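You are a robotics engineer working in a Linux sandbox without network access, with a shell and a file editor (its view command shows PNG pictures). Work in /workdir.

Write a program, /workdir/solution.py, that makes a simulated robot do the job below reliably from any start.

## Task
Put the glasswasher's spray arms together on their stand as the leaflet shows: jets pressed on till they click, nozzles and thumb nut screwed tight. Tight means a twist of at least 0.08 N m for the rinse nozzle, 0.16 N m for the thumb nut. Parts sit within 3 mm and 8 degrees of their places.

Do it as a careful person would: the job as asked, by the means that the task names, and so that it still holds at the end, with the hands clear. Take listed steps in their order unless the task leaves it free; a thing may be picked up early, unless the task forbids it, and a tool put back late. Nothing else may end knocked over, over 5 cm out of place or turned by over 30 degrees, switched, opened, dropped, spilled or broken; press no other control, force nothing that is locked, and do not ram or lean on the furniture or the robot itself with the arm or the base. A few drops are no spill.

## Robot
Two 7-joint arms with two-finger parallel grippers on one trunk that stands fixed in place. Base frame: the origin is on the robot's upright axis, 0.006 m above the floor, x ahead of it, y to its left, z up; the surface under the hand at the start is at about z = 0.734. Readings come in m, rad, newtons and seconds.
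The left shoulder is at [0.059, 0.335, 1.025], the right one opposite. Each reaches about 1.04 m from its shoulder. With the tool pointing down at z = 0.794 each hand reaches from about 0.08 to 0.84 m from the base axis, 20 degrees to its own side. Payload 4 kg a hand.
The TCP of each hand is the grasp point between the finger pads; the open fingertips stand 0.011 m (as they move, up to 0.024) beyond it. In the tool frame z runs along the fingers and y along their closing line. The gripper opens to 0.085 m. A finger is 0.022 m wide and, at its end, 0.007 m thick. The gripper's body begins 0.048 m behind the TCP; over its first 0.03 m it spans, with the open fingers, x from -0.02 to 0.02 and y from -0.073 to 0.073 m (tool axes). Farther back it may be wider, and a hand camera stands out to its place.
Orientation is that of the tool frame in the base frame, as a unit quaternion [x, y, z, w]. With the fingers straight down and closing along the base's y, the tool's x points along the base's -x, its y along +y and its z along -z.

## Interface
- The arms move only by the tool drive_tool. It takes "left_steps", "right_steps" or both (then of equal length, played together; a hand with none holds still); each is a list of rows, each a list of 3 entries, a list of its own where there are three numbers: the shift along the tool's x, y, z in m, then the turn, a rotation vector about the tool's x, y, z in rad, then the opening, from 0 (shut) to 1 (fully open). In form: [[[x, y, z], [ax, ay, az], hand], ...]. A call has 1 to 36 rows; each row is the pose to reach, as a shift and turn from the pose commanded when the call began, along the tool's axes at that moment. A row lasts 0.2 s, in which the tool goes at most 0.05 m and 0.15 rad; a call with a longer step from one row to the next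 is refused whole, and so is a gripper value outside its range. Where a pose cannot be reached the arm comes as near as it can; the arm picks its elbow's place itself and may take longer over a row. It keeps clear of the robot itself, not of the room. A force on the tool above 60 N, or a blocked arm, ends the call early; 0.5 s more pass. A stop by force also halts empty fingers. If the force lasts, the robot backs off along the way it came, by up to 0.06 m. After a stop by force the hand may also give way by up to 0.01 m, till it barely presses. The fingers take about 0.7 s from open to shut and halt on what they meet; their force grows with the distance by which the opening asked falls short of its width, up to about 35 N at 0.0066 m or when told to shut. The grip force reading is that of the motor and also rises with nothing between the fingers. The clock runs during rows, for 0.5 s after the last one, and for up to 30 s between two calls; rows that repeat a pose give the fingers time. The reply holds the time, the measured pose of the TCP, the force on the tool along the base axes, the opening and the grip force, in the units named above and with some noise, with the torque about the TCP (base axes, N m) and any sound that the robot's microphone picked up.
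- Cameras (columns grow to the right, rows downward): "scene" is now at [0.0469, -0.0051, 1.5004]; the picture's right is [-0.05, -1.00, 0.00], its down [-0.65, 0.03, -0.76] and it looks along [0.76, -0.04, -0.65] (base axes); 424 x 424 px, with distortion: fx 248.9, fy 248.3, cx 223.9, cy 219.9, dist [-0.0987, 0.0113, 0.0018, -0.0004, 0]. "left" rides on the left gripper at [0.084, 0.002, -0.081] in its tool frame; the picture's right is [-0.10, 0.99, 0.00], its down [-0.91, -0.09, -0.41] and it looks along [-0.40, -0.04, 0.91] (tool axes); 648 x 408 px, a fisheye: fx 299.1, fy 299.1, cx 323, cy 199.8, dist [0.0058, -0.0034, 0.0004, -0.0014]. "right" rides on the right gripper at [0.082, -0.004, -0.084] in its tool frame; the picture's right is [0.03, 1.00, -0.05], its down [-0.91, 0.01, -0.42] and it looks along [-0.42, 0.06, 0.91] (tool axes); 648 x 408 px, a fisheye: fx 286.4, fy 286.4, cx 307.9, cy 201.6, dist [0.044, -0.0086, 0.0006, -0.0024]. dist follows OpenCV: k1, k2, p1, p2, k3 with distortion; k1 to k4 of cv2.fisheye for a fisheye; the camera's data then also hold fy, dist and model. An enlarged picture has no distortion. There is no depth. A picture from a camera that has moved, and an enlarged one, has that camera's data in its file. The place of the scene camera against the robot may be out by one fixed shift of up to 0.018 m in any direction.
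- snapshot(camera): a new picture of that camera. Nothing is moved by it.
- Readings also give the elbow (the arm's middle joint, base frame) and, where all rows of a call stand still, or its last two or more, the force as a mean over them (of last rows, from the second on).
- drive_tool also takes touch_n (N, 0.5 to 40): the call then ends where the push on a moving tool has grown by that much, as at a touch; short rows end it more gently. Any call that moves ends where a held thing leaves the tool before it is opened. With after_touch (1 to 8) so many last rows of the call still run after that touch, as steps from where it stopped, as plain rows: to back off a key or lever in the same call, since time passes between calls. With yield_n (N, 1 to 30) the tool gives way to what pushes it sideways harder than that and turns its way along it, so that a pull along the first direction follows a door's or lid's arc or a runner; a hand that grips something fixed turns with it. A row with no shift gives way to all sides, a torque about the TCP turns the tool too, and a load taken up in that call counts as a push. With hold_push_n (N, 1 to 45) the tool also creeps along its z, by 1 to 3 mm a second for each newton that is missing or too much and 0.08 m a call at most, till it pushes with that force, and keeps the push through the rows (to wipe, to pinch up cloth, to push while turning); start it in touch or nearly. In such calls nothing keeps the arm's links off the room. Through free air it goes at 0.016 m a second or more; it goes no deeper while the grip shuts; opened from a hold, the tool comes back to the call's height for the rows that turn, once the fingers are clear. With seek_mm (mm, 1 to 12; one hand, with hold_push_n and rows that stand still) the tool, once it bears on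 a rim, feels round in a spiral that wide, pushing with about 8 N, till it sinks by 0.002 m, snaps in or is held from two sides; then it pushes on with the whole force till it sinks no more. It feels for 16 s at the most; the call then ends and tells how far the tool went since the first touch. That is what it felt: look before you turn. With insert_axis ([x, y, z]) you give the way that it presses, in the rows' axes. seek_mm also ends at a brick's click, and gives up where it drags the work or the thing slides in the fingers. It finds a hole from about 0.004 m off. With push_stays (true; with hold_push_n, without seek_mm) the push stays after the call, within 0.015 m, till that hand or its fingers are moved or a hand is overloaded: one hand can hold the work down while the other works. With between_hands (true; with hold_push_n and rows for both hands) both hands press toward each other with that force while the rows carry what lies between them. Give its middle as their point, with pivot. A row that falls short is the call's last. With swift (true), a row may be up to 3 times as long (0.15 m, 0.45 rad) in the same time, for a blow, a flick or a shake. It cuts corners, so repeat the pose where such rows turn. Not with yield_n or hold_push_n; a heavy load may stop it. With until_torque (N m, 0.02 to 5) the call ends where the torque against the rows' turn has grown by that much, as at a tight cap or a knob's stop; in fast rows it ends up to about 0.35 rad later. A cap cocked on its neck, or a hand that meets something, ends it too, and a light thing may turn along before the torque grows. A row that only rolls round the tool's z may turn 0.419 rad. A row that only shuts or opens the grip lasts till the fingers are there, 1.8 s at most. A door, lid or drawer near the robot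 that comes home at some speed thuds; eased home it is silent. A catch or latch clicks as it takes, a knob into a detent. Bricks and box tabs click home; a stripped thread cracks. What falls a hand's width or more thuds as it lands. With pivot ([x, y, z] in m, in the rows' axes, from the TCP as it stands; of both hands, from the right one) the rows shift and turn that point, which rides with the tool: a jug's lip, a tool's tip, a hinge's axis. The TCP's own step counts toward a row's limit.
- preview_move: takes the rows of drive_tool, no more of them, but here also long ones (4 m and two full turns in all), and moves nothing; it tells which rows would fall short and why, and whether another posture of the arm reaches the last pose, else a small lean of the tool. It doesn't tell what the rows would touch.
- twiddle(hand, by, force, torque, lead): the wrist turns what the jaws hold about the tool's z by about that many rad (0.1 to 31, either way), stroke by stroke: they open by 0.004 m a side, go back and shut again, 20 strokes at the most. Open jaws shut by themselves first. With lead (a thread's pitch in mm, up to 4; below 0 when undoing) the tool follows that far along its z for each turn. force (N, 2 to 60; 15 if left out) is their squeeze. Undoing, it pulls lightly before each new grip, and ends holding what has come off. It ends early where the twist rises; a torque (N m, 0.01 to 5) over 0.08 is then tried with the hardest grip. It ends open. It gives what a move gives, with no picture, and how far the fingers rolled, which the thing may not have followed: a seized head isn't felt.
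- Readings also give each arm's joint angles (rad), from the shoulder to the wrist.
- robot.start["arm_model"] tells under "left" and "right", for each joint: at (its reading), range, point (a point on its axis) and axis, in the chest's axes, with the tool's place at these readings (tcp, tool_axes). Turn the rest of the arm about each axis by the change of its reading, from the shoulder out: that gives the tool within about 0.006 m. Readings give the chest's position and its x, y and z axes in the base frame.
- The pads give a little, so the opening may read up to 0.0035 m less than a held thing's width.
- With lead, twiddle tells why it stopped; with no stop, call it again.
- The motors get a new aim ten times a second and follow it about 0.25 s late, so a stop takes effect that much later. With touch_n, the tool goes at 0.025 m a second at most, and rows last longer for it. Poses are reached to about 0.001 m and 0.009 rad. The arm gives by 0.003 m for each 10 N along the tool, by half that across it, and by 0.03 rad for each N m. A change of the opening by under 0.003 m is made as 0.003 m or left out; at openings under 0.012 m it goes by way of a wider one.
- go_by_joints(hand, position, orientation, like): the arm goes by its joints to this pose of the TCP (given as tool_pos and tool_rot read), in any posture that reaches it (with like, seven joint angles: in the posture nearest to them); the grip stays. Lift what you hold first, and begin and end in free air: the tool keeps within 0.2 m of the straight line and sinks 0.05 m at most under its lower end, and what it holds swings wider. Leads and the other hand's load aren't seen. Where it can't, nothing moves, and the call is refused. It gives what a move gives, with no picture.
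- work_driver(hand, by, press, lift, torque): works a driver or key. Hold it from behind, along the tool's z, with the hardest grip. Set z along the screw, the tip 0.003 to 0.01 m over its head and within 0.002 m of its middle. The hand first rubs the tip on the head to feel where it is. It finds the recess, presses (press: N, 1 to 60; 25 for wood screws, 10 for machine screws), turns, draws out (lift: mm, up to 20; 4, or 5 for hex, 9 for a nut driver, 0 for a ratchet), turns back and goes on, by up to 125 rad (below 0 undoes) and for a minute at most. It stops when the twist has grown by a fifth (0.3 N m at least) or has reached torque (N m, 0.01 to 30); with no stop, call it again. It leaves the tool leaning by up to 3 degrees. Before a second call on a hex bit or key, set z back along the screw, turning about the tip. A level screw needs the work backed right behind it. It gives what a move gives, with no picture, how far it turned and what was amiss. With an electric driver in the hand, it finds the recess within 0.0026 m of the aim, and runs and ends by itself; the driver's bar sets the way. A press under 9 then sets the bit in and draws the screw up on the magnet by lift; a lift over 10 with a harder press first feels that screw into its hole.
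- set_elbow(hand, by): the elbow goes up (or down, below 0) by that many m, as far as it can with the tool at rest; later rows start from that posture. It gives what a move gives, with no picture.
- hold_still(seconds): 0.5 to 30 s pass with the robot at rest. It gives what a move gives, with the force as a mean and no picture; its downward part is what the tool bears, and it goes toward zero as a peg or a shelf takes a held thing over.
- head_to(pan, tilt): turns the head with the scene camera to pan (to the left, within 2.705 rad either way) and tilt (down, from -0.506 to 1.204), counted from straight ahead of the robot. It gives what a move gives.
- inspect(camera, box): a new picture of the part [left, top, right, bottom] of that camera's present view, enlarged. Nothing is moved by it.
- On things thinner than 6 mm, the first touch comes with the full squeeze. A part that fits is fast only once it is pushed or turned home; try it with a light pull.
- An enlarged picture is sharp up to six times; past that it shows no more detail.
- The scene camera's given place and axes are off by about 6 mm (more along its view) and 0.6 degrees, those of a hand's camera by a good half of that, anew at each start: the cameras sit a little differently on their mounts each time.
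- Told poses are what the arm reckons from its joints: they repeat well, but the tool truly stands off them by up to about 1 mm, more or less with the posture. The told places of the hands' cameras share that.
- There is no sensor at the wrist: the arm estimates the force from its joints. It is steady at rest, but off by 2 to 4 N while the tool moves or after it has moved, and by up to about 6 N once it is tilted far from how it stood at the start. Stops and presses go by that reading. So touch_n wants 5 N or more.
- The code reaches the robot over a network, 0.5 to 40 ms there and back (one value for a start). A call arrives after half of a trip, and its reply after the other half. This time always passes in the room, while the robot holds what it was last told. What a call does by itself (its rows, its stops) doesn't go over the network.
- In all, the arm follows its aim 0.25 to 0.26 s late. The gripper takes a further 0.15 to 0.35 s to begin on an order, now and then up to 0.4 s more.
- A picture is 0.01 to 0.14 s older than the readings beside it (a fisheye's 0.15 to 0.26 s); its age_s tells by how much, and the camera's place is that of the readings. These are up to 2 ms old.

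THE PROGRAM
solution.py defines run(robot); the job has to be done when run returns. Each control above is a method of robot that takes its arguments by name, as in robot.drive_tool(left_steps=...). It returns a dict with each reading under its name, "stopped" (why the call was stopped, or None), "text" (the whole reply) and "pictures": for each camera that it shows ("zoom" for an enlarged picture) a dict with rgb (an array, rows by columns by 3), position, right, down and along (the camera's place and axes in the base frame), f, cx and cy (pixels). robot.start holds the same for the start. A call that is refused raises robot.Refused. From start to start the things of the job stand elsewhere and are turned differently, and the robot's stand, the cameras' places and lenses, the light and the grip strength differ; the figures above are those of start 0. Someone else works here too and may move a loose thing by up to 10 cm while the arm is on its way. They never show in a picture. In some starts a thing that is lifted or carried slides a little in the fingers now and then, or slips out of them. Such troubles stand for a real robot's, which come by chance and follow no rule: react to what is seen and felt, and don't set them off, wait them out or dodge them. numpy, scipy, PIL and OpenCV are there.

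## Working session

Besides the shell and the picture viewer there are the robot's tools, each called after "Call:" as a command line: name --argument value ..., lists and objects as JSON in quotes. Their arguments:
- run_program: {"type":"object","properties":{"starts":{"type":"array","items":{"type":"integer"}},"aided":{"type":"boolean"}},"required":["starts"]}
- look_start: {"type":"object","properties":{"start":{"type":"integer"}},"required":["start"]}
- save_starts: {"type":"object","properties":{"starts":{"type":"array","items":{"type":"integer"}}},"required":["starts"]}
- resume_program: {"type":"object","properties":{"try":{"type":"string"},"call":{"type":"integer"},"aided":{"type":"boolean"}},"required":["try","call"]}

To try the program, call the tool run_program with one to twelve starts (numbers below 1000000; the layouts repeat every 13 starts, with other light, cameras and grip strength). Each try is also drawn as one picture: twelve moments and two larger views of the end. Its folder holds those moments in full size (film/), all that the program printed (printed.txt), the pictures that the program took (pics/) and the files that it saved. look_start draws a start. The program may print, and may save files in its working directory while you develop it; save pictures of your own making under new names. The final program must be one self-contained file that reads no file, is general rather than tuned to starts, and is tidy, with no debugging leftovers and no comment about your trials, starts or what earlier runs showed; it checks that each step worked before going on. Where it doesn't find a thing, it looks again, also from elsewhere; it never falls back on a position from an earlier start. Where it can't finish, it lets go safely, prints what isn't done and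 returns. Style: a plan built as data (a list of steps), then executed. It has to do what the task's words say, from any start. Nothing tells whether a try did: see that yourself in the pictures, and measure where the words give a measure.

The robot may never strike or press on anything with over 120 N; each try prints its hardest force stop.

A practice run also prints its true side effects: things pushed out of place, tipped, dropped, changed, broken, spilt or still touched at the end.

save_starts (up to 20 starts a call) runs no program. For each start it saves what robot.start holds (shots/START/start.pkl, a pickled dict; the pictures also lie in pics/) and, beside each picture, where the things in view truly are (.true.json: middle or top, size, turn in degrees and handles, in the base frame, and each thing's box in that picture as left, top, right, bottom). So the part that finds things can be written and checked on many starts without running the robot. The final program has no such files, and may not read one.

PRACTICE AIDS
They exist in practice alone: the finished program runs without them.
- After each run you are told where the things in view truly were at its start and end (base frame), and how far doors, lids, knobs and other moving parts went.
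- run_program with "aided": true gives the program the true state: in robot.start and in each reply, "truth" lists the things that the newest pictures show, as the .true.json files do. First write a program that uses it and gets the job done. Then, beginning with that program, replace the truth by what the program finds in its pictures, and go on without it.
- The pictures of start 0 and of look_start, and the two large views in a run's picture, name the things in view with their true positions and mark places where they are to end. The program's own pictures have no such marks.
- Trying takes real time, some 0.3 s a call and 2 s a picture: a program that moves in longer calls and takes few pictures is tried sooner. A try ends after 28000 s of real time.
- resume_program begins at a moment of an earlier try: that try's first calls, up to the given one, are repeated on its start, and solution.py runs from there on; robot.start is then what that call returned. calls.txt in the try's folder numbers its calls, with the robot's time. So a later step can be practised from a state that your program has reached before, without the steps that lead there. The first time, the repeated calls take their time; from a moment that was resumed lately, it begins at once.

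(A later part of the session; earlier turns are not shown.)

```bash
cd /workdir && cat src/g_moves.py
```

```text
# ---------------------------------------------------------------- moving about the bench

LEANS = (0.0, 0.15, 0.3, 0.42, 0.54, 0.66, 0.8, 0.92)
TIPPING_LEANS = (-0.7, -0.5, -0.3, 0.0, 0.3, 0.5, 0.7, 0.9, 1.05)
PLAY, FARTHEST_JUT, SHOULDER_ROOM = 12 * MM, 32 * MM, 0.12 * spokes(4)
LONGEST_STROKE, ALONG_THE_ARM = 2.4, 0.95
HOLD_DOWN, PULL = 32, 13 * MM

Grasp = namedtuple('Grasp', 'cost arm part start hold goal', defaults=(None,) * 5)


class Mover:
    """Chooses poses for the hands and takes them there, clear of what is on the bench."""

    def __init__(self, robot):
        self.link, self.bench = Link(robot), Bench()
        self.arms = [Arm(self.link, side) for side in ('right', 'left')]
        self.ahead = float(robot.start['head pan, tilt'][0])
        self.mark_area([np.array([arm.pose.p, self.parking(arm).p]) for arm in self.arms])

    def mark_area(self, outlines):
        """Notes the work area: what lies between the shoulders and some outlines is taken to be open above."""
        area = convex(np.vstack(outlines + [arm.shoulder + SHOULDER_ROOM for arm in self.arms]))
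        for arm in self.arms:
            arm.area = area

    def parking(self, arm):
        point = arm.shoulder + 0.28 * heading(self.ahead)
        return Pose(np.r_[point[:2], self.bench.overhead + 0.08], tool_axes(self.ahead))

    @property
    def hands(self):
        """The arms whose cameras can be trusted."""
        return [arm for arm in self.arms if arm.calibrated]

    def strain(self, arm, pose):
        """The cost of a pose by reach, wrist twist and how far the hand juts out of the work area."""
        stretch, twist = arm.stretch(pose), abs(arm.twist(pose))
        if not 0.3 < stretch < REACH or twist > 2.0 or pose.R[2, 2] > -0.48:
            return math.inf
        jut, hand = arm.jut(pose), pose @ np.outer((0, -WRIST_TO_TCP), Z)
        if jut > FARTHEST_JUT + max(0.0, -inside(arm.area, pose.p)):
            return math.inf
        if any(norm((hand - self.parking(other).p)[:, :2]).min() < 0.22 for other in self.arms if other is not arm):
            return math.inf
        return (max(0.0, stretch - 0.68, 0.38 - stretch) / 0.04) ** 2 + (twist / 1.3) ** 2 + (jut / 0.03) ** 2

    def crowding(self, arm, pose, body, obstacles):
        """The cost of a pose by how near the hand comes to things, there and on the way down to it."""
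        fingers, wrist = ((pose @ shape.skin[:, 0])[:, 2].min() for shape in (body, arm.wrist))
        if min(fingers, wrist - 12 * MM) < self.bench.ground(pose.p)[2] + 1.5 * MM:
            return math.inf
        points = pose.inverse @ obstacles[norm(obstacles - pose.p) < 0.28]
        if body.rise(points, pose.R[2], 1.5 * MM) > 0:
            return math.inf
        return (max(0.0, 9 * MM - body.distance(points)) / (4 * MM)) ** 2

    def cost(self, arm, pose, body, obstacles, headroom):
        cost = max(self.strain(arm, pose), self.strain(arm, pose + headroom * Z))
        return cost + self.crowding(arm, pose, body, obstacles) if math.isfinite(cost) else cost

    def clear_of(self, pose, body, obstacles, margin):
        """The pose, raised as far as the hand needs to be clear of the obstacles."""
        points = pose.inverse @ obstacles[norm(obstacles - pose.p) < 0.35]
        return pose + body.rise(points, pose.R[2], margin) * Z

    def carry(self, arm, goal):
        """Goes up, across and down to a pose, no higher than what lies between calls for."""
        start, body, obstacles = arm.aim, arm.body(), self.bench.obstacles(arm.held)
        line = [start] + arm.route(start, goal, 15 * MM, 0.08)
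        margin = 22 * MM if len(line) > 9 else 9 * MM
        heights = np.array([self.clear_of(pose, body, obstacles, margin).p[2] for pose in line])
        heights = np.minimum(np.maximum.accumulate(heights), np.maximum.accumulate(heights[::-1])[::-1])
        places = np.arange(len(line))
        heights = (heights - 15 * MM * (abs(places[:, None] - places) - 1).clip(min=0)).max(axis=1)
        poses = [start]
        for pose in [pose + (height - pose.p[2]) * Z for pose, height in zip(line, heights)] + [goal]:
            poses += arm.line(poses[-1], arm.within_reach(pose))
        arm.follow_tucked(poses[1:])

    def rise(self, arm):
        """Takes a hand straight up over all the work."""
        if arm.pose.p[2] < self.bench.overhead - 5 * MM:
            arm.follow_tucked(arm.upward(self.bench.overhead - arm.pose.p[2], 25 * MM))

    def travel(self, arm, goal, beside=None):
        """Takes a hand to a pose, with the other hand out of its way unless it is to work beside it."""
        for other in self.arms:
            if other not in (arm, beside):
                self.park(other)
        arm.parked = False
        far = norm((goal.p - arm.pose.p)[:2]) > 0.2 or abs(arm.twist(goal) - arm.twist(arm.pose)) > 0.6
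        if far and not arm.held:
            self.rise(arm)
            arm.jump(arm.within_reach(goal + max(0.0, self.bench.overhead - goal.p[2]) * Z))
        self.carry(arm, goal)

    def park(self, arm):
        if not arm.parked:
            self.rise(arm)
            arm.jump(self.parking(arm))
            arm.parked = True

    def nearest_arm(self, point, arms=None):
        return min(arms or self.hands, key=lambda arm: norm(arm.shoulder - point) - 0.05 * arm.calibrated + 0.03 * arm.parked)

    def overlook(self, arm, point, height=0.39):
        """Takes a hand's camera high over a point of the bench."""
        point, options = self.bench.floor(point), []
        for lean, aside, back in itertools.product((0.25, 0.4, 0.55, 0.7), (0, -0.3, 0.3), (0, 0.07, -0.07, 0.14, -0.14)):
            yaw = arm.bearing(point) + aside
            axes = tool_axes(yaw, lean)
            eye = point + height * math.cos(lean - 0.25) * Z - (back + height * math.sin(lean - 0.25)) * heading(yaw)
            pose = Pose(eye - axes @ arm.camera.p, axes)
            pose += max(0.0, self.bench.overhead - pose.p[2]) * Z
            options.append((self.strain(arm, pose) + 8 * lean + 60 * abs(back), pose))
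        if not cheapest(options):
            raise Trouble(f'the {arm.side} hand cannot get over {point.round(2)}')
        self.travel(arm, cheapest(options)[1])
        arm.open(FULL_GAP)

    def viewpoint(self, arm, pose, point, earlier, slant=0.0):
        """A pose near the given one from which a point shows past the hand, and differently than before."""
        body, obstacles, assembly = arm.body(), self.bench.obstacles(arm.held), self.bench.assembly()
        marks = point + MM * Z + 9 * MM * np.vstack([spokes(8), NO_SHIFT])
        marks = marks[~assembly.hides(marks, point + Z)]
        options = []
        for shift in grid(0.06, 0.02) * (1 + 2 * slant):
            candidate = self.clear_of(arm.within_reach(pose + shift + 24 * MM * Z) + -6 * MM * Z, body, obstacles, 12 * MM)
            camera = candidate @ arm.camera
            sight = unit(camera.p - point)
            hidden = (body.hides(candidate.inverse @ marks, arm.camera @ (25 * MM * Z)) | assembly.hides(marks, camera.p)).mean()
            cost = 20 * hidden + norm(candidate.p - pose.p) / 0.05 + 0.5 * self.strain(arm, candidate)
            cost += (max(0.0, math.acos(-sight @ camera.R[:, 2]) - 0.4) / 0.05) ** 2
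            for view in earlier:
                cost += (max(0.0, 0.3 - norm(sight - unit(view.pose.p - point))) / 0.08) ** 2
            if slant or not earlier:
                cost += ((norm(sight[:2]) - slant) / (0.05 if slant else 0.15)) ** 2
            options.append((cost, candidate))
        if not cheapest(options):
            raise Trouble(f'the {arm.side} hand cannot get a view of {point.round(2)}')
        return cheapest(options)[1]

    def ways_to_look(self, arm, point):
        """The easy poses of a hand, reckoned from a point, in which its camera faces that point."""
        ways = [tool_axes(arm.bearing(point) + twist, lean)
                for twist, lean in itertools.product((0, 0.5, -0.5, 1, -1, 1.4, -1.4), (0.4, 0.2, 0.55, 0, 0.8, -0.2))
                if lean * abs(math.sin(twist)) < 0.47]
        poses = [Pose(-axes @ (arm.camera @ (0.195 * Z)), axes) for axes in ways]
        return [pose for pose in poses if self.strain(arm, pose + point) < 2.5]

    def calibrate(self, arm, name, top):
        """Looks at the top of one part from many sides to learn how the hand's camera truly sits.

        The first time, this also gives the size of the kit and the height of the table.
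        """
        bench = self.bench
        kind = bench.kit[name]
        guess = np.r_[np.zeros(6), top, 1.0]
        doubt = np.r_[[3 * MM] * 3, [0.005] * 3, 0.01, 0.01, (MM, 0.003) if bench.measured else (0.015, 0.06)]
        state, sightings = guess, []

        def misses(values):
            error, found = Pose(values[:3], turn(values[3:6])), [(values - guess) / doubt]
            for camera, seen in sightings:
                miss = (camera @ error).inverse @ values[6:9] - seen * values[9]
                found.append((miss - 0.6 * unit(seen) * (miss @ unit(seen))) / (0.2 * MM))
            return np.concatenate(found)

        ways = self.ways_to_look(arm, top)
        chosen = [ways[0] @ Pose(back * arm.camera.R[:, 2]) for back in (-0.1, 0.02)]
        for _ in range(6):
            chosen.append(max(ways, key=lambda way: min(np.linalg.norm(way.R - other.R) for other in chosen)))
        for way in chosen[:2] + sorted(chosen[2:], key=lambda way: arm.twist(way + top)):
            top = state[6:9]
            pose = arm.within_reach(way + top)
            if arm.posture(pose + 50 * MM * Z) is None:
                continue
            arm.jump(pose + 50 * MM * Z)
            arm.follow_tucked(arm.line(arm.aim, pose))
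            view = arm.look_at(top, kind.radius + 14 * MM)
            shape = kind.core.at(Pose(-kind.height * state[9] * Z), state[9])
            poses = [Pose(top + share * (view.pose.p - top)) for share in np.linspace(-0.12, 0.12, 11)]
            score, found = search([view], shape, poses, grid(14 * MM, MM), MM, [5 * MM] * 3 + [0] * 3)[0]
            if score < 0.45:
                raise Trouble(f'the {name} is not where it was seen')
            sightings.append((view.pose @ arm.mount_error.inverse, view.pose.inverse @ found.p / state[9]))
            state = least_squares(misses, state, x_scale=doubt, loss='soft_l1').x
            arm.mount_error = Pose(state[:3], turn(state[3:6]))
        if len(sightings) < 3 or np.percentile(abs(misses(state)), 85) > 4:
            raise Trouble(f'the views of the {arm.side} camera do not agree')
        arm.calibrated = True
        if not bench.measured:
            bench.table += state[8] - kind.height * state[9] - bench.floor(state[6:9])[2]
            bench.size, bench.measured = bench.size * state[9], True
            bench.kit = make_kit(bench.size)

    def holds(self, kind, best_lean):
        """The ways to hold an upright part, as (cost, hold)."""
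        across, size, holds = 2 * kind.radius, self.bench.size, []
        for lean in LEANS:
            grips = [(0, 0, 0, 3 * MM, across)]
            if kind.round:
                grips += [(6 + abs(x), x * MM, 0, 3 * MM, across) for x in (-6, -3, 3, 6)]
            else:
                places, width, _ = BAR_GRIPS[kind.name]
                grips += [(25 * abs(skew), 0, skew, 3 * MM, across) for skew in (-0.1, 0.1, -0.2, 0.2)]
                grips += [(3, side * places[0] * size, 0, 3 * MM, width * size) for side in (-1, 1)]
            if kind.height > 21.5 * MM:
                grips.append((2 + 20 * lean ** 2, 0, 0, TRAY_RIM - TRAY_FLOOR + 2 * MM, across))
            holds += [(cost + ((lean - best_lean) / 0.3) ** 2, Hold(upright(x * X, skew) @ grip_pose(width, lean, low), width))
                      for cost, x, skew, low, width in grips]
        return holds

    def tipping_holds(self, part):
        """The ways to hold a round part so as to tip it, or by its ends if it lies level, as (cost, hold)."""
        kind, rest = part.kind, part.kind.rest(part.tilt)
        grips = [(0, yaw, 2 * kind.radius) for yaw in (0, math.pi)]
        if abs(part.tilt - LYING) < 0.1:
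            grips += [(2, yaw, kind.height) for yaw in (-math.pi / 2, math.pi / 2)]
        low = (rest @ (kind.height / 2 * Z))[2] - min(kind.height / 2, kind.radius) + 2 * MM
        return [(cost + (lean / 0.7) ** 2 + (x / 4) ** 2,
                 Hold(rest.inverse @ upright(ORIGIN, yaw) @ (grip_pose(width, lean, low) + x * MM * X), width))
                for (cost, yaw, width), lean, x in itertools.product(grips, TIPPING_LEANS, (-7, -4, 0, 4, 7))]

    def choose_grasp(self, part, holds, goals, headroom):
        """The cheapest way to take a part, in one of the holds, to one of the goals, given as (cost, pose)."""
        obstacles, goals, best = self.bench.obstacles(part), ranked(goals), Grasp(math.inf)
        for (awkward, hold), arm in itertools.product(ranked(holds), self.hands):
            effort = awkward + 10 * norm(part.pose.p - arm.shoulder)
            body = arm.body(hold.width + PLAY)
            start = effort < best.cost and cheapest(
                (effort + self.cost(arm, pose @ hold.pose, body, obstacles, 50 * MM), pose) for pose in part.likenesses())
            for extra, goal in goals if start else []:
                if start[0] + extra >= best.cost:
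                    break
                cost = start[0] + extra + self.cost(arm, goal @ hold.pose, body, obstacles, headroom)
                if cost < best.cost and all(arm.posture(pose @ hold.pose) is not None for pose in (start[1], goal)):
                    best = Grasp(cost, arm, part, start[1], hold, goal)
        return best

    def choose_stance(self, part, hold_at, gap, turns):
        """The hand and grip for working on a fitted part that needs so many turns.

        Returns the arm, its pose reckoned from the part's top, and how far it can swing clockwise from there.
        """
        obstacles, home, options = self.bench.obstacles(part), self.bench.point(part.seat, part.seat.z), []
        for arm, lean in itertools.product(self.hands, LEANS):
            body, yaws = arm.body(gap), arm.bearing(home) + np.linspace(-1.5, 1.5, 31)
            costs = np.array([self.cost(arm, upright(home, yaw) @ hold_at(lean), body, obstacles, 35 * MM)
                              for yaw in yaws])
            if turns and part.seat.x:
                costs[abs(wrap(yaws - part.parent.pose.yaw, math.pi)) > ALONG_THE_ARM] = math.inf
            effort = 3 * lean + 0.3 * arm.parked
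            for last, first in itertools.combinations(range(len(yaws)), 2):
                swing = min(yaws[first] - yaws[last], LONGEST_STROKE)
                options.append((effort + costs[last:first + 1].mean() + 3 * turns / swing, arm, lean, yaws[first], swing))
        if not cheapest(options):
            raise Trouble(f'no hand can get at the {part.kind.name}')
        _, arm, lean, yaw, swing = cheapest(options)
        return arm, upright(-part.kind.height * Z, yaw) @ hold_at(lean), swing

    def close_in(self, arm, pose, later=()):
        """Lowers the open fingers round something, with the elbow set for the poses that come later."""
        height = arm.aim.p[2] - pose.p[2]
        arm.tuck([*arm.line(arm.aim, pose), *later])
        arm.follow(arm.line(arm.aim, pose + height * Z) + [pose + (height - 4 * MM) * Z])
        if arm.feel(pose, 8, 3 * MM) and norm(arm.pose.p - pose.p) > 2 * MM:
            raise Trouble('the fingers met something on their way down')

    def pick(self, grasp):
        """Takes up a loose part."""
        _, arm, part, part.pose, hold, _ = grasp
        kind = part.kind
        self.travel(arm, part.pose @ hold.pose + (np.ptp((part.pose @ kind.core.edges[:, 0])[:, 2]) + 14 * MM) * Z)
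        arm.open(max(hold.width, 2 * kind.radius) + PLAY)
        self.bench.check_loose(part, arm.look_at(part.middle, kind.radius * (1 if kind.round else 2) + 14 * MM))
        arm.open(hold.width + PLAY)
        self.close_in(arm, part.pose @ hold.pose)
        part.came_from = part.pose
        arm.shut_on(hold.width)
        part.attach(arm)
        part.local += -(part.local @ hold.pose.p)[1] * Y
        arm.held, arm.held_width = part, hold.width
        arm.lift(20 * MM, 7 * MM)

    def choose_pair(self, part, tray, width):
        """A hand to grip a spray arm near one end and a hand to press on its tray, each with its pose."""
        obstacles, pulls, presses, options = self.bench.obstacles(), [], [], []
        for arm, lean in itertools.product(self.hands, LEANS):
            for pose, side in itertools.product(part.likenesses(), (-1, 1)):
                pose = pose @ Pose(side * (part.kind.half_length - 32 * MM) * X) @ grip_pose(width, lean, 2.5 * MM)
                pulls.append((self.cost(arm, pose, arm.body(width + PLAY), obstacles, 50 * MM) + 3 * lean, arm, pose))
        for arm, shift in itertools.product(self.arms, grid(0.04, 0.02)):
            spot, fist = self.bench.floor(tray.mean(axis=0) + shift), arm.body(0)
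            for lean, twist in itertools.product(LEANS, (0, -0.4, 0.4)):
                pose = upright(spot, arm.bearing(spot) + twist) @ push_pose(lean, 4 * MM)
                presses.append((self.cost(arm, pose, fist, obstacles, 50 * MM) + 3 * lean, arm, pose))
        for pull, press in itertools.product(ranked(pulls)[:8], presses):
            cost = pull[0] + press[0] + 100 * norm(pull[2].p - press[2].p)
            if pull[1] is not press[1] and math.isfinite(cost):
                one, other = pull[1].footprint(pull[2], width + PLAY), press[1].footprint(press[2], 0)
                room = -max(inside(convex(one), other).max(), inside(convex(other), one).max())
                options.append((cost + (0.05 / room if room > 15 * MM else math.inf), pull[1:], press[1:]))
        if not cheapest(options):
            raise Trouble(f'the {part.kind.name} is jammed in its tray, with no room for both hands')
        return cheapest(options)[1:]

    def pull_free(self, part):
        """Draws one end of a jammed spray arm up while the other hand holds the tray down, and lays it on the rim."""
        bench, width = self.bench, BAR_GRIPS[part.kind.name][1] * self.bench.size
        tray = bench.jammed_in(part)
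        (arm, grip), (helper, rest) = self.choose_pair(part, tray, width)
        hold = part.pose.inverse @ grip
        self.travel(arm, grip + 45 * MM * Z)
        arm.open(FULL_GAP)
        bench.check_loose(part, arm.look(part.points))
        arm.open(width + PLAY)
        grip, outward = part.pose @ hold, np.sign(hold.p[0]) * part.pose.R[:, 0]
        self.close_in(arm, grip)
        helper.open(0)
        self.travel(helper, rest + 25 * MM * Z, arm)
        if not helper.feel(rest + -16 * MM * Z):
            raise Trouble('the floor of the tray is not to be felt')
        helper.hold_down(HOLD_DOWN)
        arm.shut_on(width)
        arm.draw_out(PULL)
        raised = arm.pose.p[2] - grip.p[2]
        arm.glide(arm.aim + 12 * MM * outward, 3 * MM)
        arm.feel(arm.aim + -raised * Z, 5)
        arm.open(width + PLAY)
        arm.lift(45 * MM)
        helper.ease_off(-Z)
        self.park(helper)
        slope, heel = (TRAY_RIM - TRAY_FLOOR) / (2 * part.kind.half_length), part.pose.p - part.kind.half_length * outward
        part.pose = part.pose.turned(slope * np.cross(outward, Z), heel) + 12 * MM * outward
        bench.loose = [other for other in bench.loose if other is part or inside(tray, other.middle) < 0]

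    def let_go(self, arm, parent=None, pose=None):
        part, arm.held = arm.held, None
        arm.relax()
        part.attach(parent, pose)
        arm.open(arm.held_width + PLAY)

    def set_down(self, arm, pose):
        """Puts the held part down on the bench at about a pose."""
        part = arm.held
        tool = pose @ part.local.inverse
        self.travel(arm, tool + 25 * MM * Z)
        arm.feel(tool + -2 * MM * Z, 6)
        self.let_go(arm)
        arm.lift(45 * MM, 10 * MM)

    def shove(self, thing, grips, width, shift, angle):
        """Grips a thing of the assembly, slides it by a shift and swings it by an angle round the spindle.

        grips: frames on the thing, on the line between the fingers at the height of their lowest corner.
        """
        bench = self.bench

        def moved(pose, share):
            return pose.turned(share * angle * Z, bench.stand.pose.p) + share * shift

        moving = [other for other in bench.things if other.rides_on(bench.stand if norm(shift) else thing)]
        everything, resting = bench.obstacles(), bench.obstacles(*moving)
        options = []
        for arm in self.hands:
            body = arm.body(width + PLAY)
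            for grip, lean in itertools.product(grips, LEANS):
                hold = grip @ grip_pose(width, lean, 0)
                pose = thing.pose @ hold
                cost = self.cost(arm, pose, body, everything, 60 * MM) + (lean / 0.5) ** 2 + 0.5 * arm.parked
                for share in (0.33, 0.67, 1):
                    cost += self.cost(arm, moved(pose, share), body, resting, 60 * MM) / 3 if math.isfinite(cost) else 0
                options.append((cost, arm, hold, grip))
        if not cheapest(options):
            raise Trouble(f'no hand can get hold of the {thing.kind.name}')
        _, arm, hold, grip = cheapest(options)
        arm.open(width + PLAY)
        over = self.clear_of(thing.pose @ hold + 45 * MM * Z, arm.body(0), everything, 15 * MM)
        self.travel(arm, arm.within_reach(over))
        expected = thing.pose @ grip.p
        bench.track([arm.look(bench.assembly().skin[:, 0])])
        if norm(thing.pose @ grip.p - expected) > 8 * MM:
            raise Trouble(f'the {thing.kind.name} has moved')
        level = upright(thing.pose @ grip.p, (thing.pose @ grip).yaw) @ grip.inverse @ hold
        count = 4 + int(norm(shift) / (4 * MM) + abs(angle) / 0.05)
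        path = [moved(level, (i + 1) / count) for i in range(count)]
        self.close_in(arm, level, path)
        arm.shut_on(width)
        arm.drive(path)
        arm.relax()
        carried = bench.stand if norm(shift) else thing
        carried.pose = moved(carried.pose, 1)
        arm.open(width + PLAY)
        arm.lift(over.p[2] - level.p[2], 10 * MM)
        return arm
```

```bash
cd /workdir && sed -n 1,260p src/h_job.py
```

```text
# ---------------------------------------------------------------- the steps of the job

ARM_SAG, EASY_REACH, ROUGHLY, PROOF_OF_TWIST = 0.062, 0.82, 0.1, 0.7
PUSHES = (13, 18, 22, 26, 30, 34, 39, 44)
ON_THE_RIM, RETRIES = 6.5 * MM * Y, 0.8 * MM * np.array([-X, X, Y, -Y])


class Job(Mover):
    """The things that the plan's steps do. Each checks its result and may be called again."""

    def find_trays(self):
        """Finds the trays roughly with the head's camera, before and after the arms draw back."""
        pictures = [self.link.call('snapshot', camera='scene')['pictures']['scene']]
        for arm in self.arms:
            self.park(arm)
        pan, tilt = self.link.robot.start['head pan, tilt']
        for aside in (0, -0.4, 0.4):
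            if aside:
                self.link.call('head_to', pan=float(pan + aside), tilt=float(tilt))
                self.link.call('hold_still', seconds=0.5)
            pictures.append(self.link.call('snapshot', camera='scene')['pictures']['scene'])
            views = [View(picture, camera_pose(picture)) for picture in pictures]
            outlines = tray_outlines(views, self.bench.table, 0.4 * heading(self.ahead), 0.75)
            self.bench.trays = [outline for outline in outlines if norm(outline.mean(axis=0)[:2]) < 1.0][:2]
            if len(self.bench.trays) == 2:
                self.mark_area(self.bench.trays)
                return
        raise Trouble('two trays are not to be seen')

    def outline_tray(self, arm, index):
        """Takes a hand over a tray and measures the tray from there; returns its middle."""
        bench = self.bench
        middle = bench.trays[index].mean(axis=0)
        self.overlook(arm, middle)
        outlines = tray_outlines([arm.look()], bench.table + TRAY_RIM, middle, 0.3)
        if not outlines or norm(outlines[0].mean(axis=0) - middle) > 0.15:
            raise Trouble('a tray is not where it was seen')
        bench.trays[index] = outlines[0]
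        self.mark_area(bench.trays)
        return bench.floor(outlines[0].mean(axis=0))

    def calibrate_cameras(self):
        bench = self.bench
        for index in range(len(bench.trays)):
            arm = self.nearest_arm(bench.trays[index].mean(axis=0), self.arms)
            if arm.calibrated:
                continue
            middle, between = self.outline_tray(arm, index), np.mean(bench.trays, axis=(0, 1))
            view, options = arm.look_at(middle, 0.19), []
            for scale, name in itertools.product([1] if bench.measured else [0.92, 1, 1.08], ('bush', 'wash arm', 'sleeve', 'jet')):
                kind = make_kit(bench.size * scale)[name]
                for score, pose in bench.candidates([view], kind.core, kind.core, kind.colour, middle, 0.15, 2):
                    top = pose @ (kind.height * Z)
                    sights = [way.R @ arm.camera.R[:, 2] for way in self.ways_to_look(arm, top)]
                    if score > 0.4 and sights:
                        worth = 4 * norm(np.std(sights, axis=0)) + 40 * min(kind.radius / scale, 16 * MM) + score
                        options.append((norm(top - between) - worth, name, top))
            if not options:
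                raise Trouble('no part is to be seen on a tray')
            self.calibrate(arm, *cheapest(options)[1:])

    def take_stock(self, arm, centre, half):
        """Looks for missing parts in a square of the bench, and more closely at whatever may be one."""
        bench = self.bench
        if not bench.missing():
            return
        view = arm.look_at(centre, half)
        glimpses = bench.glimpses(view, centre, half)
        while glimpses:
            first = glimpses.pop(0)
            if first.kind not in bench.missing() or bench.taken(first.middle):
                continue
            if first.kind.round:
                alike = [first] + [other for other in glimpses if other.kind.round and norm(other.middle - first.middle) < 12 * MM]
                glimpses = [other for other in glimpses if other not in alike]
                kinds = [kind for kind in bench.missing() if any(other.kind is kind for other in alike)]
                score, part = bench.identify(arm.look_at(first.middle, 40 * MM), kinds, first.middle)
            else:
                score, part = bench.make_out_arm(view, first)
            bench.note(score, part, view.pose.p)

    def survey_trays(self):
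        """Looks for the missing parts in the trays, the nearer one first."""
        bench, hand = self.bench, min(self.hands, key=lambda arm: arm.parked).pose.p
        bench.hints = []
        for index in np.argsort(norm(np.mean(bench.trays, axis=1) - hand)):
            if bench.missing():
                arm = self.nearest_arm(bench.trays[index].mean(axis=0))
                self.take_stock(arm, self.outline_tray(arm, index), 0.19)
        bench.weigh_hints()

    def find_parts(self):
        """Looks over the trays and the stand, and then round them from other sides, till every part is found."""
        self.survey_trays()
        bench = self.bench
        middles = [bench.stand.pose.p] + [bench.floor(tray.mean(axis=0)) for tray in bench.trays]
        asides = [0.08 * heading(self.ahead + angle) for angle in (1.8, -1.8)]
        for aside, middle in [(ORIGIN, middles[0]), *itertools.product(asides, middles)]:
            if bench.missing():
                arm = self.nearest_arm(middle + aside)
                self.overlook(arm, middle + aside)
                for shift in grid(0.14, 0.14)[::2] if aside.any() else NO_SHIFT:
                    self.take_stock(arm, middle + shift, 0.19)
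                bench.weigh_hints()
        if bench.missing():
            raise Trouble('not found: ' + ', '.join(kind.name for kind in bench.missing()))

    def find_stand(self):
        between = np.mean(self.bench.trays, axis=(0, 1))
        for shift in (0, -0.08, 0.08):
            point = between + shift * heading(self.ahead)
            arm = self.nearest_arm(point)
            self.overlook(arm, point)
            if self.bench.find_stand([arm.look_at(point, 0.19)], point, 0.15):
                return
        raise Trouble('the stand is not to be seen')

    def review(self, arm=None):
        """Looks at the whole assembly from above."""
        point = self.bench.stand.pose.p
        arm = arm or self.nearest_arm(point)
        self.overlook(arm, point, 0.35)
        self.bench.track([arm.look_at(point, 0.17)])

    def shortfall(self, pose):
        """How far the farthest peg or stud would be out of easy reach, with the stand at a pose."""
        seats = pose @ (np.vstack([np.outer(PEGS, X), np.outer(STUDS, Y)]) * self.bench.size)
        distances = [norm((seats - arm.shoulder)[:, :2]) for arm in self.hands]
        return float(np.min(distances, axis=0).max()) - EASY_REACH

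    def elbow_room(self, pose):
        """How far the stand's plate would be from the trays, and the wash arm from the loose parts."""
        bench = self.bench
        plate = pose @ (grid(1, 1) * PLATE * bench.size)
        blade = pose @ np.outer(np.linspace(-130, 130, 14), bench.size * X)
        parts = np.vstack([part.points for part in bench.loose if part.kind.round] + [np.full((1, 3), 9.0)])[::3]
        return (-max(inside(tray, corner) for tray in bench.trays for corner in plate),
                norm((parts[:, None] - blade)[..., :2]).min())

    def slide_stand(self, shift):
        bench = self.bench
        if 'wash arm' in bench.fitted:
            arm = self.shove_arm(bench.fitted['wash arm'], shift, 0)
        else:
            grips = [upright(50 * MM * Z, yaw) @ Pose(10 * MM * X) for yaw in np.arange(0, 2 * math.pi, 0.3)]
            arm = self.shove(bench.stand, grips, 2 * bench.stand.kind.radius, shift, 0)
        self.review(arm)

    def shove_arm(self, part, shift, angle):
        places, width, low = BAR_GRIPS[part.kind.name]
        size = self.bench.size
        grips = [upright(np.array([side * x, 0, low]) * size, yaw)
                 for x in (places if angle else places[:1]) for side in (-1, 1) for yaw in (0, math.pi)]
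        return self.shove(part, grips, width * size, shift, angle)

    def keep_stand_near(self):
        """Slides the stand nearer if it has been moved out of reach."""
        bench = self.bench
        pose, table = bench.stand.pose, convex(np.vstack(bench.trays))
        if self.shortfall(pose) < 30 * MM:
            return
        least, options = min(8 * MM, self.elbow_room(pose)[0] - MM), []
        for shift in grid(0.12, 0.01):
            plate, blade = self.elbow_room(pose + shift)
            if min(plate, self.elbow_room(pose + shift / 2)[0]) > least:
                lacks = np.array([2 * self.shortfall(pose + shift), 4 * (55 * MM - inside(table, pose.p + shift)),
                                  25 * MM - plate, 50 * MM - blade])
                options.append((norm(shift) + 2 * lacks.clip(min=0).sum(), shift))
        if norm(cheapest(options)[1]) > 15 * MM:
            self.slide_stand(cheapest(options)[1])

    def true_up(self, tolerance=0.05):
        """Swings the spray arms to the directions that the leaflet shows."""
        bench = self.bench
        for _ in range(7):
            arms = [part for part in bench.fitted.values() if part.seat and not part.kind.round]
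            angles = [wrap(bench.stand.pose.yaw + part.seat.yaw - part.pose.yaw, math.pi) for part in arms]
            if max(map(abs, angles), default=0) < tolerance:
                return
            worst = int(np.argmax(np.abs(angles)))
            self.review(self.shove_arm(arms[worst], ORIGIN, np.clip(angles[worst], -0.8, 0.8)))
        raise Trouble('the spray arms do not stay as the leaflet shows')

    def set_right(self, parts):
        """Takes one of the parts to a free spot and stands it up, or lays it so that it can be stood up next."""
        bench, grasps = self.bench, []
        for part in parts:
            goals = []
            for room, spot in bench.free_spots(part):
                arm = self.nearest_arm(spot)
                cost, outward = norm(spot - part.pose.p) / 0.15 + (50 * MM / room) ** 2, arm.bearing(spot)
                ready = outward + math.pi * (norm((spot - arm.shoulder)[:2]) > 0.58)
                ways = [(30 * tilt ** 2, outward + yaw, tilt) for yaw in np.arange(8) * math.pi / 4 for tilt in (0, 0.2, 0.37)]
                ways += [(40 + 30 * tilt ** 2, ready, LYING + tilt) for tilt in (0, 0.2, 0.37)]
                goals += [(cost + extra, upright(spot, yaw) @ part.kind.rest(tilt)) for extra, yaw, tilt in ways]
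            grasps.append(self.choose_grasp(part, self.tipping_holds(part), goals, 30 * MM))
        grasp = cheapest(grasps)
        if not grasp:
            bench.loose = []
            raise Trouble('no hand can get at the part')
        self.pick(grasp)
        self.set_down(grasp.arm, grasp.goal)
        bench.loose.remove(grasp.part)

    def fetch(self, seat):
        """Takes up a part for a seat. Returns the arm and the part's heading on the stand."""
        bench, kind = self.bench, self.bench.kit[seat.kind]
        self.keep_stand_near()
        home, low_on_spindle = bench.point(seat, seat.z), seat.on == 'stand' and seat.z < 100
        goals = [(150 * drop + (0 if kind.round or step % 12 == 0 else 8 + abs(wrap(step, 12))),
                  upright(home + drop * Z, bench.stand.pose.yaw + seat.yaw + step * math.pi / 12))
                 for step in range(24) for drop in ((0, 20 * MM, 35 * MM) if low_on_spindle else (0,))]
        holds = self.holds(kind, 0.5 if seat.z < 50 and low_on_spindle else 0.15)
        headroom = (seat.tip - seat.z) * bench.size + 20 * MM
        for _ in range(5):
            self.find_parts()
            parts = [part for part in bench.loose if part.kind is kind]
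            grasp = cheapest(self.choose_grasp(part, holds, goals, headroom) for part in parts if part.tilt < 0.3)
            if not kind.round and bench.jammed_in(parts[0]) is not None:
                self.pull_free(parts[0])
            elif grasp:
                self.pick(grasp)
                return grasp.arm, grasp.goal.yaw - bench.stand.pose.yaw
            else:
                self.set_right(parts if kind.round else [])
        raise Trouble(f'no hand can take a {seat.kind} to its place')

    def study(self, arm, where, pose_at):
        """Takes two pictures of a point of the assembly, from about where the hand is to work on it."""
        bench, part, views = self.bench, arm.held, []
        for wide in (True, False):
            point = where()
            self.travel(arm, self.viewpoint(arm, pose_at(point), point, views))
            marks = bench.assembly().skin[:, 0] if wide else point + 30 * MM * spokes(8)
            if part:
                view = arm.look(np.vstack([marks, part.middle + (part.kind.radius + 12 * MM) * spokes(8)]))
                bench.check_held(part, view)
                views.append(view.behind(part.kind.shape.at(part.pose)))
            else:
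                views.append(arm.look(marks))
            (bench.track if wide else bench.track_arms)(views)
        return views

    def sagged(self, seat, tip):
        """The pose of the tip of a peg or stud once its arm, which is loose on the spindle, is pressed down."""
        if not seat.x:
            return Pose(tip)
        arm, size = self.bench.fitted[seat.on], self.bench.size
        outward = np.sign(seat.x) * heading(arm.pose.yaw)
        drop = max(0.0, tip[2] - arm.pose.p[2] - (seat.tip - ARM_SAG * abs(seat.x)) * size)
        way = (seat.tip * size - arm.kind.height / 2) / abs(seat.x * size) * outward - Z
        return Pose(tip + drop * way, turn(ARM_SAG * np.cross(Z, outward)))

    def offer(self, arm, seat, yaw, aside):
        """Lines the held part up over its seat and lowers it as far as it goes or as the hand has room to.

        Returns the pose that the hand came down from, and the height of the seat's tip.
        """
        bench, part = self.bench, arm.held
```

```bash
cd /workdir && sed -n 261,520p src/h_job.py; cat src/i_plan.py
```

```text
        def pose_at(point):
            return upright(point, bench.stand.pose.yaw + yaw) @ part.local.inverse

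        views = self.study(arm, lambda: bench.point(seat, seat.tip), pose_at)
        seen = bench.sight(bench.fitted[seat.on], bench.point(seat, seat.tip), views)
        tip = self.sagged(seat, seen)
        mouth = tip @ pose_at(ORIGIN) @ Pose(aside)
        over, goal = mouth + (seen[2] - tip.p[2] + 12 * MM) * Z, mouth + (seat.z - seat.tip) * bench.size * Z
        if seat.x or seat.thread:
            goal += -8 * MM * Z
        else:
            goal = self.clear_of(goal + MM * Z, finger_shape(arm.gap + PLAY) + arm.wrist, bench.obstacles(part), 1.5 * MM)
        self.carry(arm, over)
        arm.tuck(arm.line(over, goal))
        arm.glide(over + -6 * MM * Z)
        arm.glide(over + -9 * MM * Z)
        arm.bear_on(goal)
        return over, tip.p[2]

    def work_on(self, arm, seat, yaw):
        """Offers the held part till it has gone down over the tip of its seat, or withstands a light pull.

        A threaded part goes on by so little that the tip's height is felt first, with the part's rim.
        """
        part, felt = arm.held, None
        for aside in [ON_THE_RIM] * bool(seat.thread) + [ORIGIN, *RETRIES]:
            over, seen = self.offer(arm, seat, yaw, aside)
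            if aside is ON_THE_RIM:
                felt = part.pose.p[2]
            if (felt or seen) - part.pose.p[2] > seat.engaged * self.bench.size:
                return
            down = arm.pose
            arm.drive(arm.line(arm.aim, over, 4 * MM))
            if arm.lag < -3.5 * MM:
                arm.drive(arm.line(arm.aim, down, 4 * MM))
                return
        raise Trouble(f'the {seat.kind} does not go on')

    def lower_on(self, arm, seat, yaw):
        """Puts the held part on its seat. If it slips out right over the seat, it may well be on."""
        try:
            self.work_on(arm, seat, yaw)
        except Trouble:
            if not arm.empty or norm((arm.held.pose.p - self.bench.point(seat, seat.tip))[:2]) > 12 * MM:
                raise

    def leave(self, arm, seat):
        """Lets go of a part on its seat and looks whether it sits there."""
        bench, part, parent = self.bench, arm.held, self.bench.fitted[seat.on]
        place = np.array([seat.x, 0, seat.z + seat.thread]) * bench.size
        self.let_go(arm, parent, parent.pose @ upright(place, part.pose.yaw - parent.pose.yaw))
        bench.loose.remove(part)
        bench.fitted[seat.name], part.seat = part, seat
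        self.draw_off(arm, part)
        self.see_seated(arm, part)

    def draw_off(self, arm, part):
        """Takes the open fingers straight up off a fitted part."""
        top = max(self.bench.point(part.seat, part.seat.tip)[2], part.pose.p[2] + part.kind.height)
        arm.lift(max(5 * MM, top + 34 * MM - arm.pose.p[2]), 10 * MM)

    def see_seated(self, arm, part):
        """Notes whether a part has gone down to its seat or to the start of its thread, and else where it stuck."""
        seat, size = part.seat, self.bench.size
        height = self.check_seat(arm, seat, seat.thread * size + 3 * MM)
        part.seated = part.fast or height < seat.thread * size + 3 * MM
        part.local.p[2] = seat.z * size + (seat.thread * size if part.seated else height)

    def ease_down(self, part):
        """Takes hold again of a round part that has stuck over its seat, and lowers it."""
        seat, width = part.seat, 2 * part.kind.radius
        arm, hold, _ = self.choose_stance(part, lambda lean: grip_pose(width, lean, 4 * MM), width + PLAY, 0)
        self.close_in(arm, hold + self.stand_over(arm, part, hold, width + PLAY))
        arm.shut_on(width)
        arm.feel(hold + self.bench.point(seat, seat.z) + part.kind.height * Z)
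        arm.open(width + PLAY)
        self.draw_off(arm, part)
        self.see_seated(arm, part)

    def check_seat(self, arm, seat, limit):
        """How far a part stands over its seat, from as many views as it takes to see it under the limit."""
        bench, part = self.bench, self.bench.fitted[seat.name]
        views, heights = [], []
        arm.open(FULL_GAP)
        for slant in (0.45, 0.5, 0.55):
            self.travel(arm, self.viewpoint(arm, arm.aim, part.pose @ (part.kind.height * Z), views, slant))
            views.append(arm.look(bench.assembly().skin[:, 0]))
            bench.track(views)
            heights += bench.heights_on(seat, views)
            if heights and heights[-1] < limit:
                break
        if heights:
            return heights[-1]
        if not part.fast:
            del bench.fitted[seat.name]
        raise Trouble(f'the {part.kind.name} is not to be seen on its seat')

    def put_on(self, seat):
        """Puts a part on the spindle, or loosely on its thread."""
        fitted = self.bench.fitted
        if seat.name not in fitted:
            arm, yaw = self.fetch(seat)
            self.lower_on(arm, seat, yaw)
            self.leave(arm, seat)
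        elif not fitted[seat.name].seated:
            self.see_seated(self.nearest_arm(self.bench.stand.pose.p), fitted[seat.name])
        part = fitted[seat.name]
        if not part.seated and part.kind.round:
            self.ease_down(part)
        if not part.seated:
            raise Trouble(f'the {part.kind.name} has not gone down to its seat')
        self.true_up(ROUGHLY)

    def press(self, arm, seat, clicks, forces):
        """Pushes on a jet harder and harder till a click is heard, then eases off; tells whether it came.

        Out beyond the stand's plate the push is aimed inward, so that the stand does not tip.
        """
        bench, start = self.bench, arm.pose
        inward = heading(bearing(bench.stand.pose.p - bench.point(seat, 0)))
        way = unit((0.45 if abs(seat.x) > PLATE[0] else ARM_SAG) * inward - Z)
        for force in forces:
            if self.link.clicks > clicks or start.p[2] - arm.pose.p[2] > 10 * MM:
                break
            arm.push(way, force, 4)
        arm.ease_off(way)
        return self.link.clicks > clicks

    def click_on(self, seat):
        """Presses a jet on to its peg till it clicks: in the grip, or else with the shut fingertips."""
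        bench = self.bench
        if seat.name not in bench.fitted:
            arm, yaw = self.fetch(seat)
            clicks = self.link.clicks
            self.lower_on(arm, seat, yaw)
            arm.held.fast = not arm.empty and self.press(arm, seat, clicks, PUSHES[:-2])
            self.leave(arm, seat)
        jet = bench.fitted[seat.name]
        if not jet.fast:
            arm, hold, _ = self.choose_stance(jet, lambda lean: push_pose(lean, jet.kind.height + 4 * MM), 0, 0)
            top = self.stand_over(arm, jet, hold, 0)
            clicks = self.link.clicks
            arm.feel(hold + (top - 22 * MM * Z))
            jet.fast = self.press(arm, seat, clicks, PUSHES)
            arm.lift(30 * MM, 5 * MM)
            self.check_seat(arm, seat, 3 * MM)
            if not jet.fast:
                raise Trouble('the jet does not click')
        self.true_up(ROUGHLY)

    def stand_over(self, arm, part, hold, gap):
        """Takes a hand over a fitted part; returns the middle of the part's top."""
        top = part.kind.height * Z
        arm.open(FULL_GAP / 2)
        views = self.study(arm, lambda: part.pose @ top, lambda point: hold + point)
        seen = self.bench.sight(part, part.pose @ top, views)
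        arm.open(gap)
        self.carry(arm, hold + (seen + top + 2 * MM * Z))
        return seen

    def stroke(self, arm, part, start, axis, swing, sink):
        """Turns a part clockwise in a light grip, which slips when it is home, and swings back open."""
        width, shares = 2 * part.kind.radius, np.linspace(0, 1, math.ceil(swing / 0.13) + 1)
        arm.opening = width - 4 * MM
        arm.follow([start.turned(-share * swing * Z, axis) + -share * sink * Z for share in shares])
        if arm.reading('gripper_force') < 6:
            raise Trouble(f'the {part.kind.name} is not between the fingers')
        arm.opening = width + 9 * MM
        arm.follow([arm.aim] + [start.turned(-share * swing * Z, axis) + -sink * Z for share in shares[-2::-1]])

    def try_twist(self, arm, part, axis, swing):
        """Swings on, then turns a part a little in the hardest grip; returns the torque that it withstood.

        On a spray arm, which turns freely, the torque also shows as a sideways force.
        """
        start, width = arm.aim, 2 * part.kind.radius
        to_middle = [start.turned(-angle * Z, axis) for angle in np.linspace(0, swing, 2 + int(swing / 0.13))]
        arm.follow(to_middle)
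        arm.shut_on(width)
        arm.drive([to_middle[-1].turned(-angle * Z, axis) for angle in (0.08, 0.16, 0.24)])
        wound = arm.load
        arm.open(width + 9 * MM)
        force, torque = wound - arm.load
        arm.follow(to_middle[::-1])
        if part.seat.x:
            torque = (torque + np.cross(force, axis - self.bench.stand.pose.p)) / 2
        return torque[2]

    def screw_tight(self, seat):
        """Turns a nozzle or the nut down its thread till it withstands well over the torque asked for."""
        self.put_on(seat)
        bench, part = self.bench, self.bench.fitted[seat.name]
        if part.fast:
            return
        home, gap = np.array([seat.x, 0, seat.z]) * bench.size, 2 * part.kind.radius + PLAY
        travel, lead = max(0.0, part.local.p[2] - home[2]), seat.pitch * bench.size
        arm, hold, swing = self.choose_stance(part, lambda lean: grip_pose(gap - PLAY, lean, 4 * MM), gap, travel / lead + 1)
        top = self.stand_over(arm, part, hold, gap)
        turning = [(hold + top).turned(-angle * Z, top) for angle in np.arange(0.1, swing + 0.05, 0.1)]
        self.close_in(arm, hold + top, turning)
        swing = min(swing, max(0.6, 0.1 * arm.clear_run(arm.angles, turning)))
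        sink, excess, shares = lead * swing / (2 * math.pi), 0.0, itertools.cycle((0.42, 0.3, 0.54))
        for sunk in np.arange(0, travel + 2.5 * lead, sink):
            self.stroke(arm, part, hold + (top - min(sunk, travel) * Z), top, swing, np.clip(travel - sunk, 0, sink))
            if sunk + sink > travel + 0.2 * lead:
                excess += max(0.0, self.try_twist(arm, part, top, next(shares) * swing) / seat.torque - 1)
            if excess > PROOF_OF_TWIST:
                break
        arm.lift(travel + part.kind.height + 12 * MM, 8 * MM)
        part.local = upright(home)
        height = self.check_seat(arm, seat, 2 * MM)
        part.fast = excess > PROOF_OF_TWIST and height < 3 * MM
        if not part.fast:
            part.local += height * Z
            raise Trouble(f'the {part.kind.name} is not screwed home')
        self.true_up(ROUGHLY)

    def free_hands(self):
        """Puts back what a hand holds, and takes it up over the work."""
        for arm in self.arms:
            if not arm.empty:
                self.set_down(arm, arm.held.came_from)
            if arm.held in self.bench.loose:
                self.bench.loose.remove(arm.held)
            arm.held = None
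            arm.open(max(arm.opening, arm.gap + PLAY / 2))
            self.rise(arm)

    def withdraw(self):
        self.free_hands()
        for arm in self.arms:
            self.park(arm)

    def recover(self):
        """Frees the hands after a trouble; whatever may have shifted is looked at anew."""
        bench, hands = self.bench, [arm.pose.p for arm in self.arms if not arm.parked]
        self.free_hands()
        bench.loose = [part for part in bench.loose if all(norm((part.pose.p - hand)[:2]) > 0.13 for hand in hands)]
        if bench.fitted:
            self.review()


# ---------------------------------------------------------------- the plan

Seat = namedtuple('Seat', 'name kind on x z tip engaged yaw thread pitch torque', defaults=(0.0,) * 4)
Step = namedtuple('Step', 'words action arguments', defaults=((),))

LOWER_BUSH = Seat('lower bush', 'bush', 'stand', 0, 20, SPINDLE_TIP, 40)
WASH_ARM = Seat('wash arm', 'wash arm', 'stand', 0, 34, SPINDLE_TIP, 40)
JETS = [Seat(f'jet {i + 1}', 'jet', 'wash arm', x, PEG_FOOT, PEG_TIP, 3.5) for i, x in enumerate(PEGS)]
SLEEVE = Seat('sleeve', 'sleeve', 'stand', 0, 58, SPINDLE_TIP, 40)
RINSE_ARM = Seat('rinse arm', 'rinse arm', 'stand', 0, 88, SPINDLE_TIP, 25, math.pi / 2)
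NOZZLES = [Seat(f'nozzle {i + 1}', 'nozzle', 'rinse arm', x, STUD_FOOT, STUD_TIP, 2.5, thread=3, pitch=1.0, torque=0.08)
           for i, x in enumerate(STUDS)]
UPPER_BUSH = Seat('upper bush', 'bush', 'stand', 0, 108, SPINDLE_TIP, 20)
NUT = Seat('thumb nut', 'nut', 'stand', 0, 124, SPINDLE_TIP, 2.2, thread=8, pitch=1.25, torque=0.16)

PLAN = [
    Step('find the trays', Job.find_trays),
    Step('calibrate the hand cameras', Job.calibrate_cameras),
    Step('find the parts', Job.survey_trays),
    Step('find the stand', Job.find_stand),
    *[Step(f'put on the {seat.name}', Job.put_on, (seat,)) for seat in (LOWER_BUSH, WASH_ARM)],
    *[Step(f'click on {seat.name}', Job.click_on, (seat,)) for seat in JETS],
    *[Step(f'put on the {seat.name}', Job.put_on, (seat,)) for seat in (SLEEVE, RINSE_ARM)],
    *[Step(f'put on {seat.name}', Job.put_on, (seat,)) for seat in NOZZLES],
    *[Step(f'screw {seat.name} tight', Job.screw_tight, (seat,)) for seat in NOZZLES],
    *[Step(f'put on the {seat.name}', Job.put_on, (seat,)) for seat in (UPPER_BUSH, NUT)],
    Step('screw the thumb nut tight', Job.screw_tight, (NUT,)),
    Step('set the arms as the leaflet shows', Job.true_up),
]
WITHDRAW = Step('take the hands clear', Job.withdraw)
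ATTEMPTS = 7


def carry_out(job, step):
    """Does one step, with a fresh start after each trouble; tells whether it got done."""
    for attempt in range(ATTEMPTS):
        try:
            if attempt and step is not WITHDRAW:
                job.recover()
            step.action(job, *step.arguments)
            return True
        except Trouble as trouble:
            print(f'{step.words}: {trouble}')
    return False


def run(robot):
    job = Job(robot)
    left = list(itertools.dropwhile(lambda step: carry_out(job, step), PLAN))
    left += [] if carry_out(job, WITHDRAW) else [WITHDRAW]
    print('Not done: ' + '; '.join(step.words for step in left) if left else 'The spray arms are assembled.')
```

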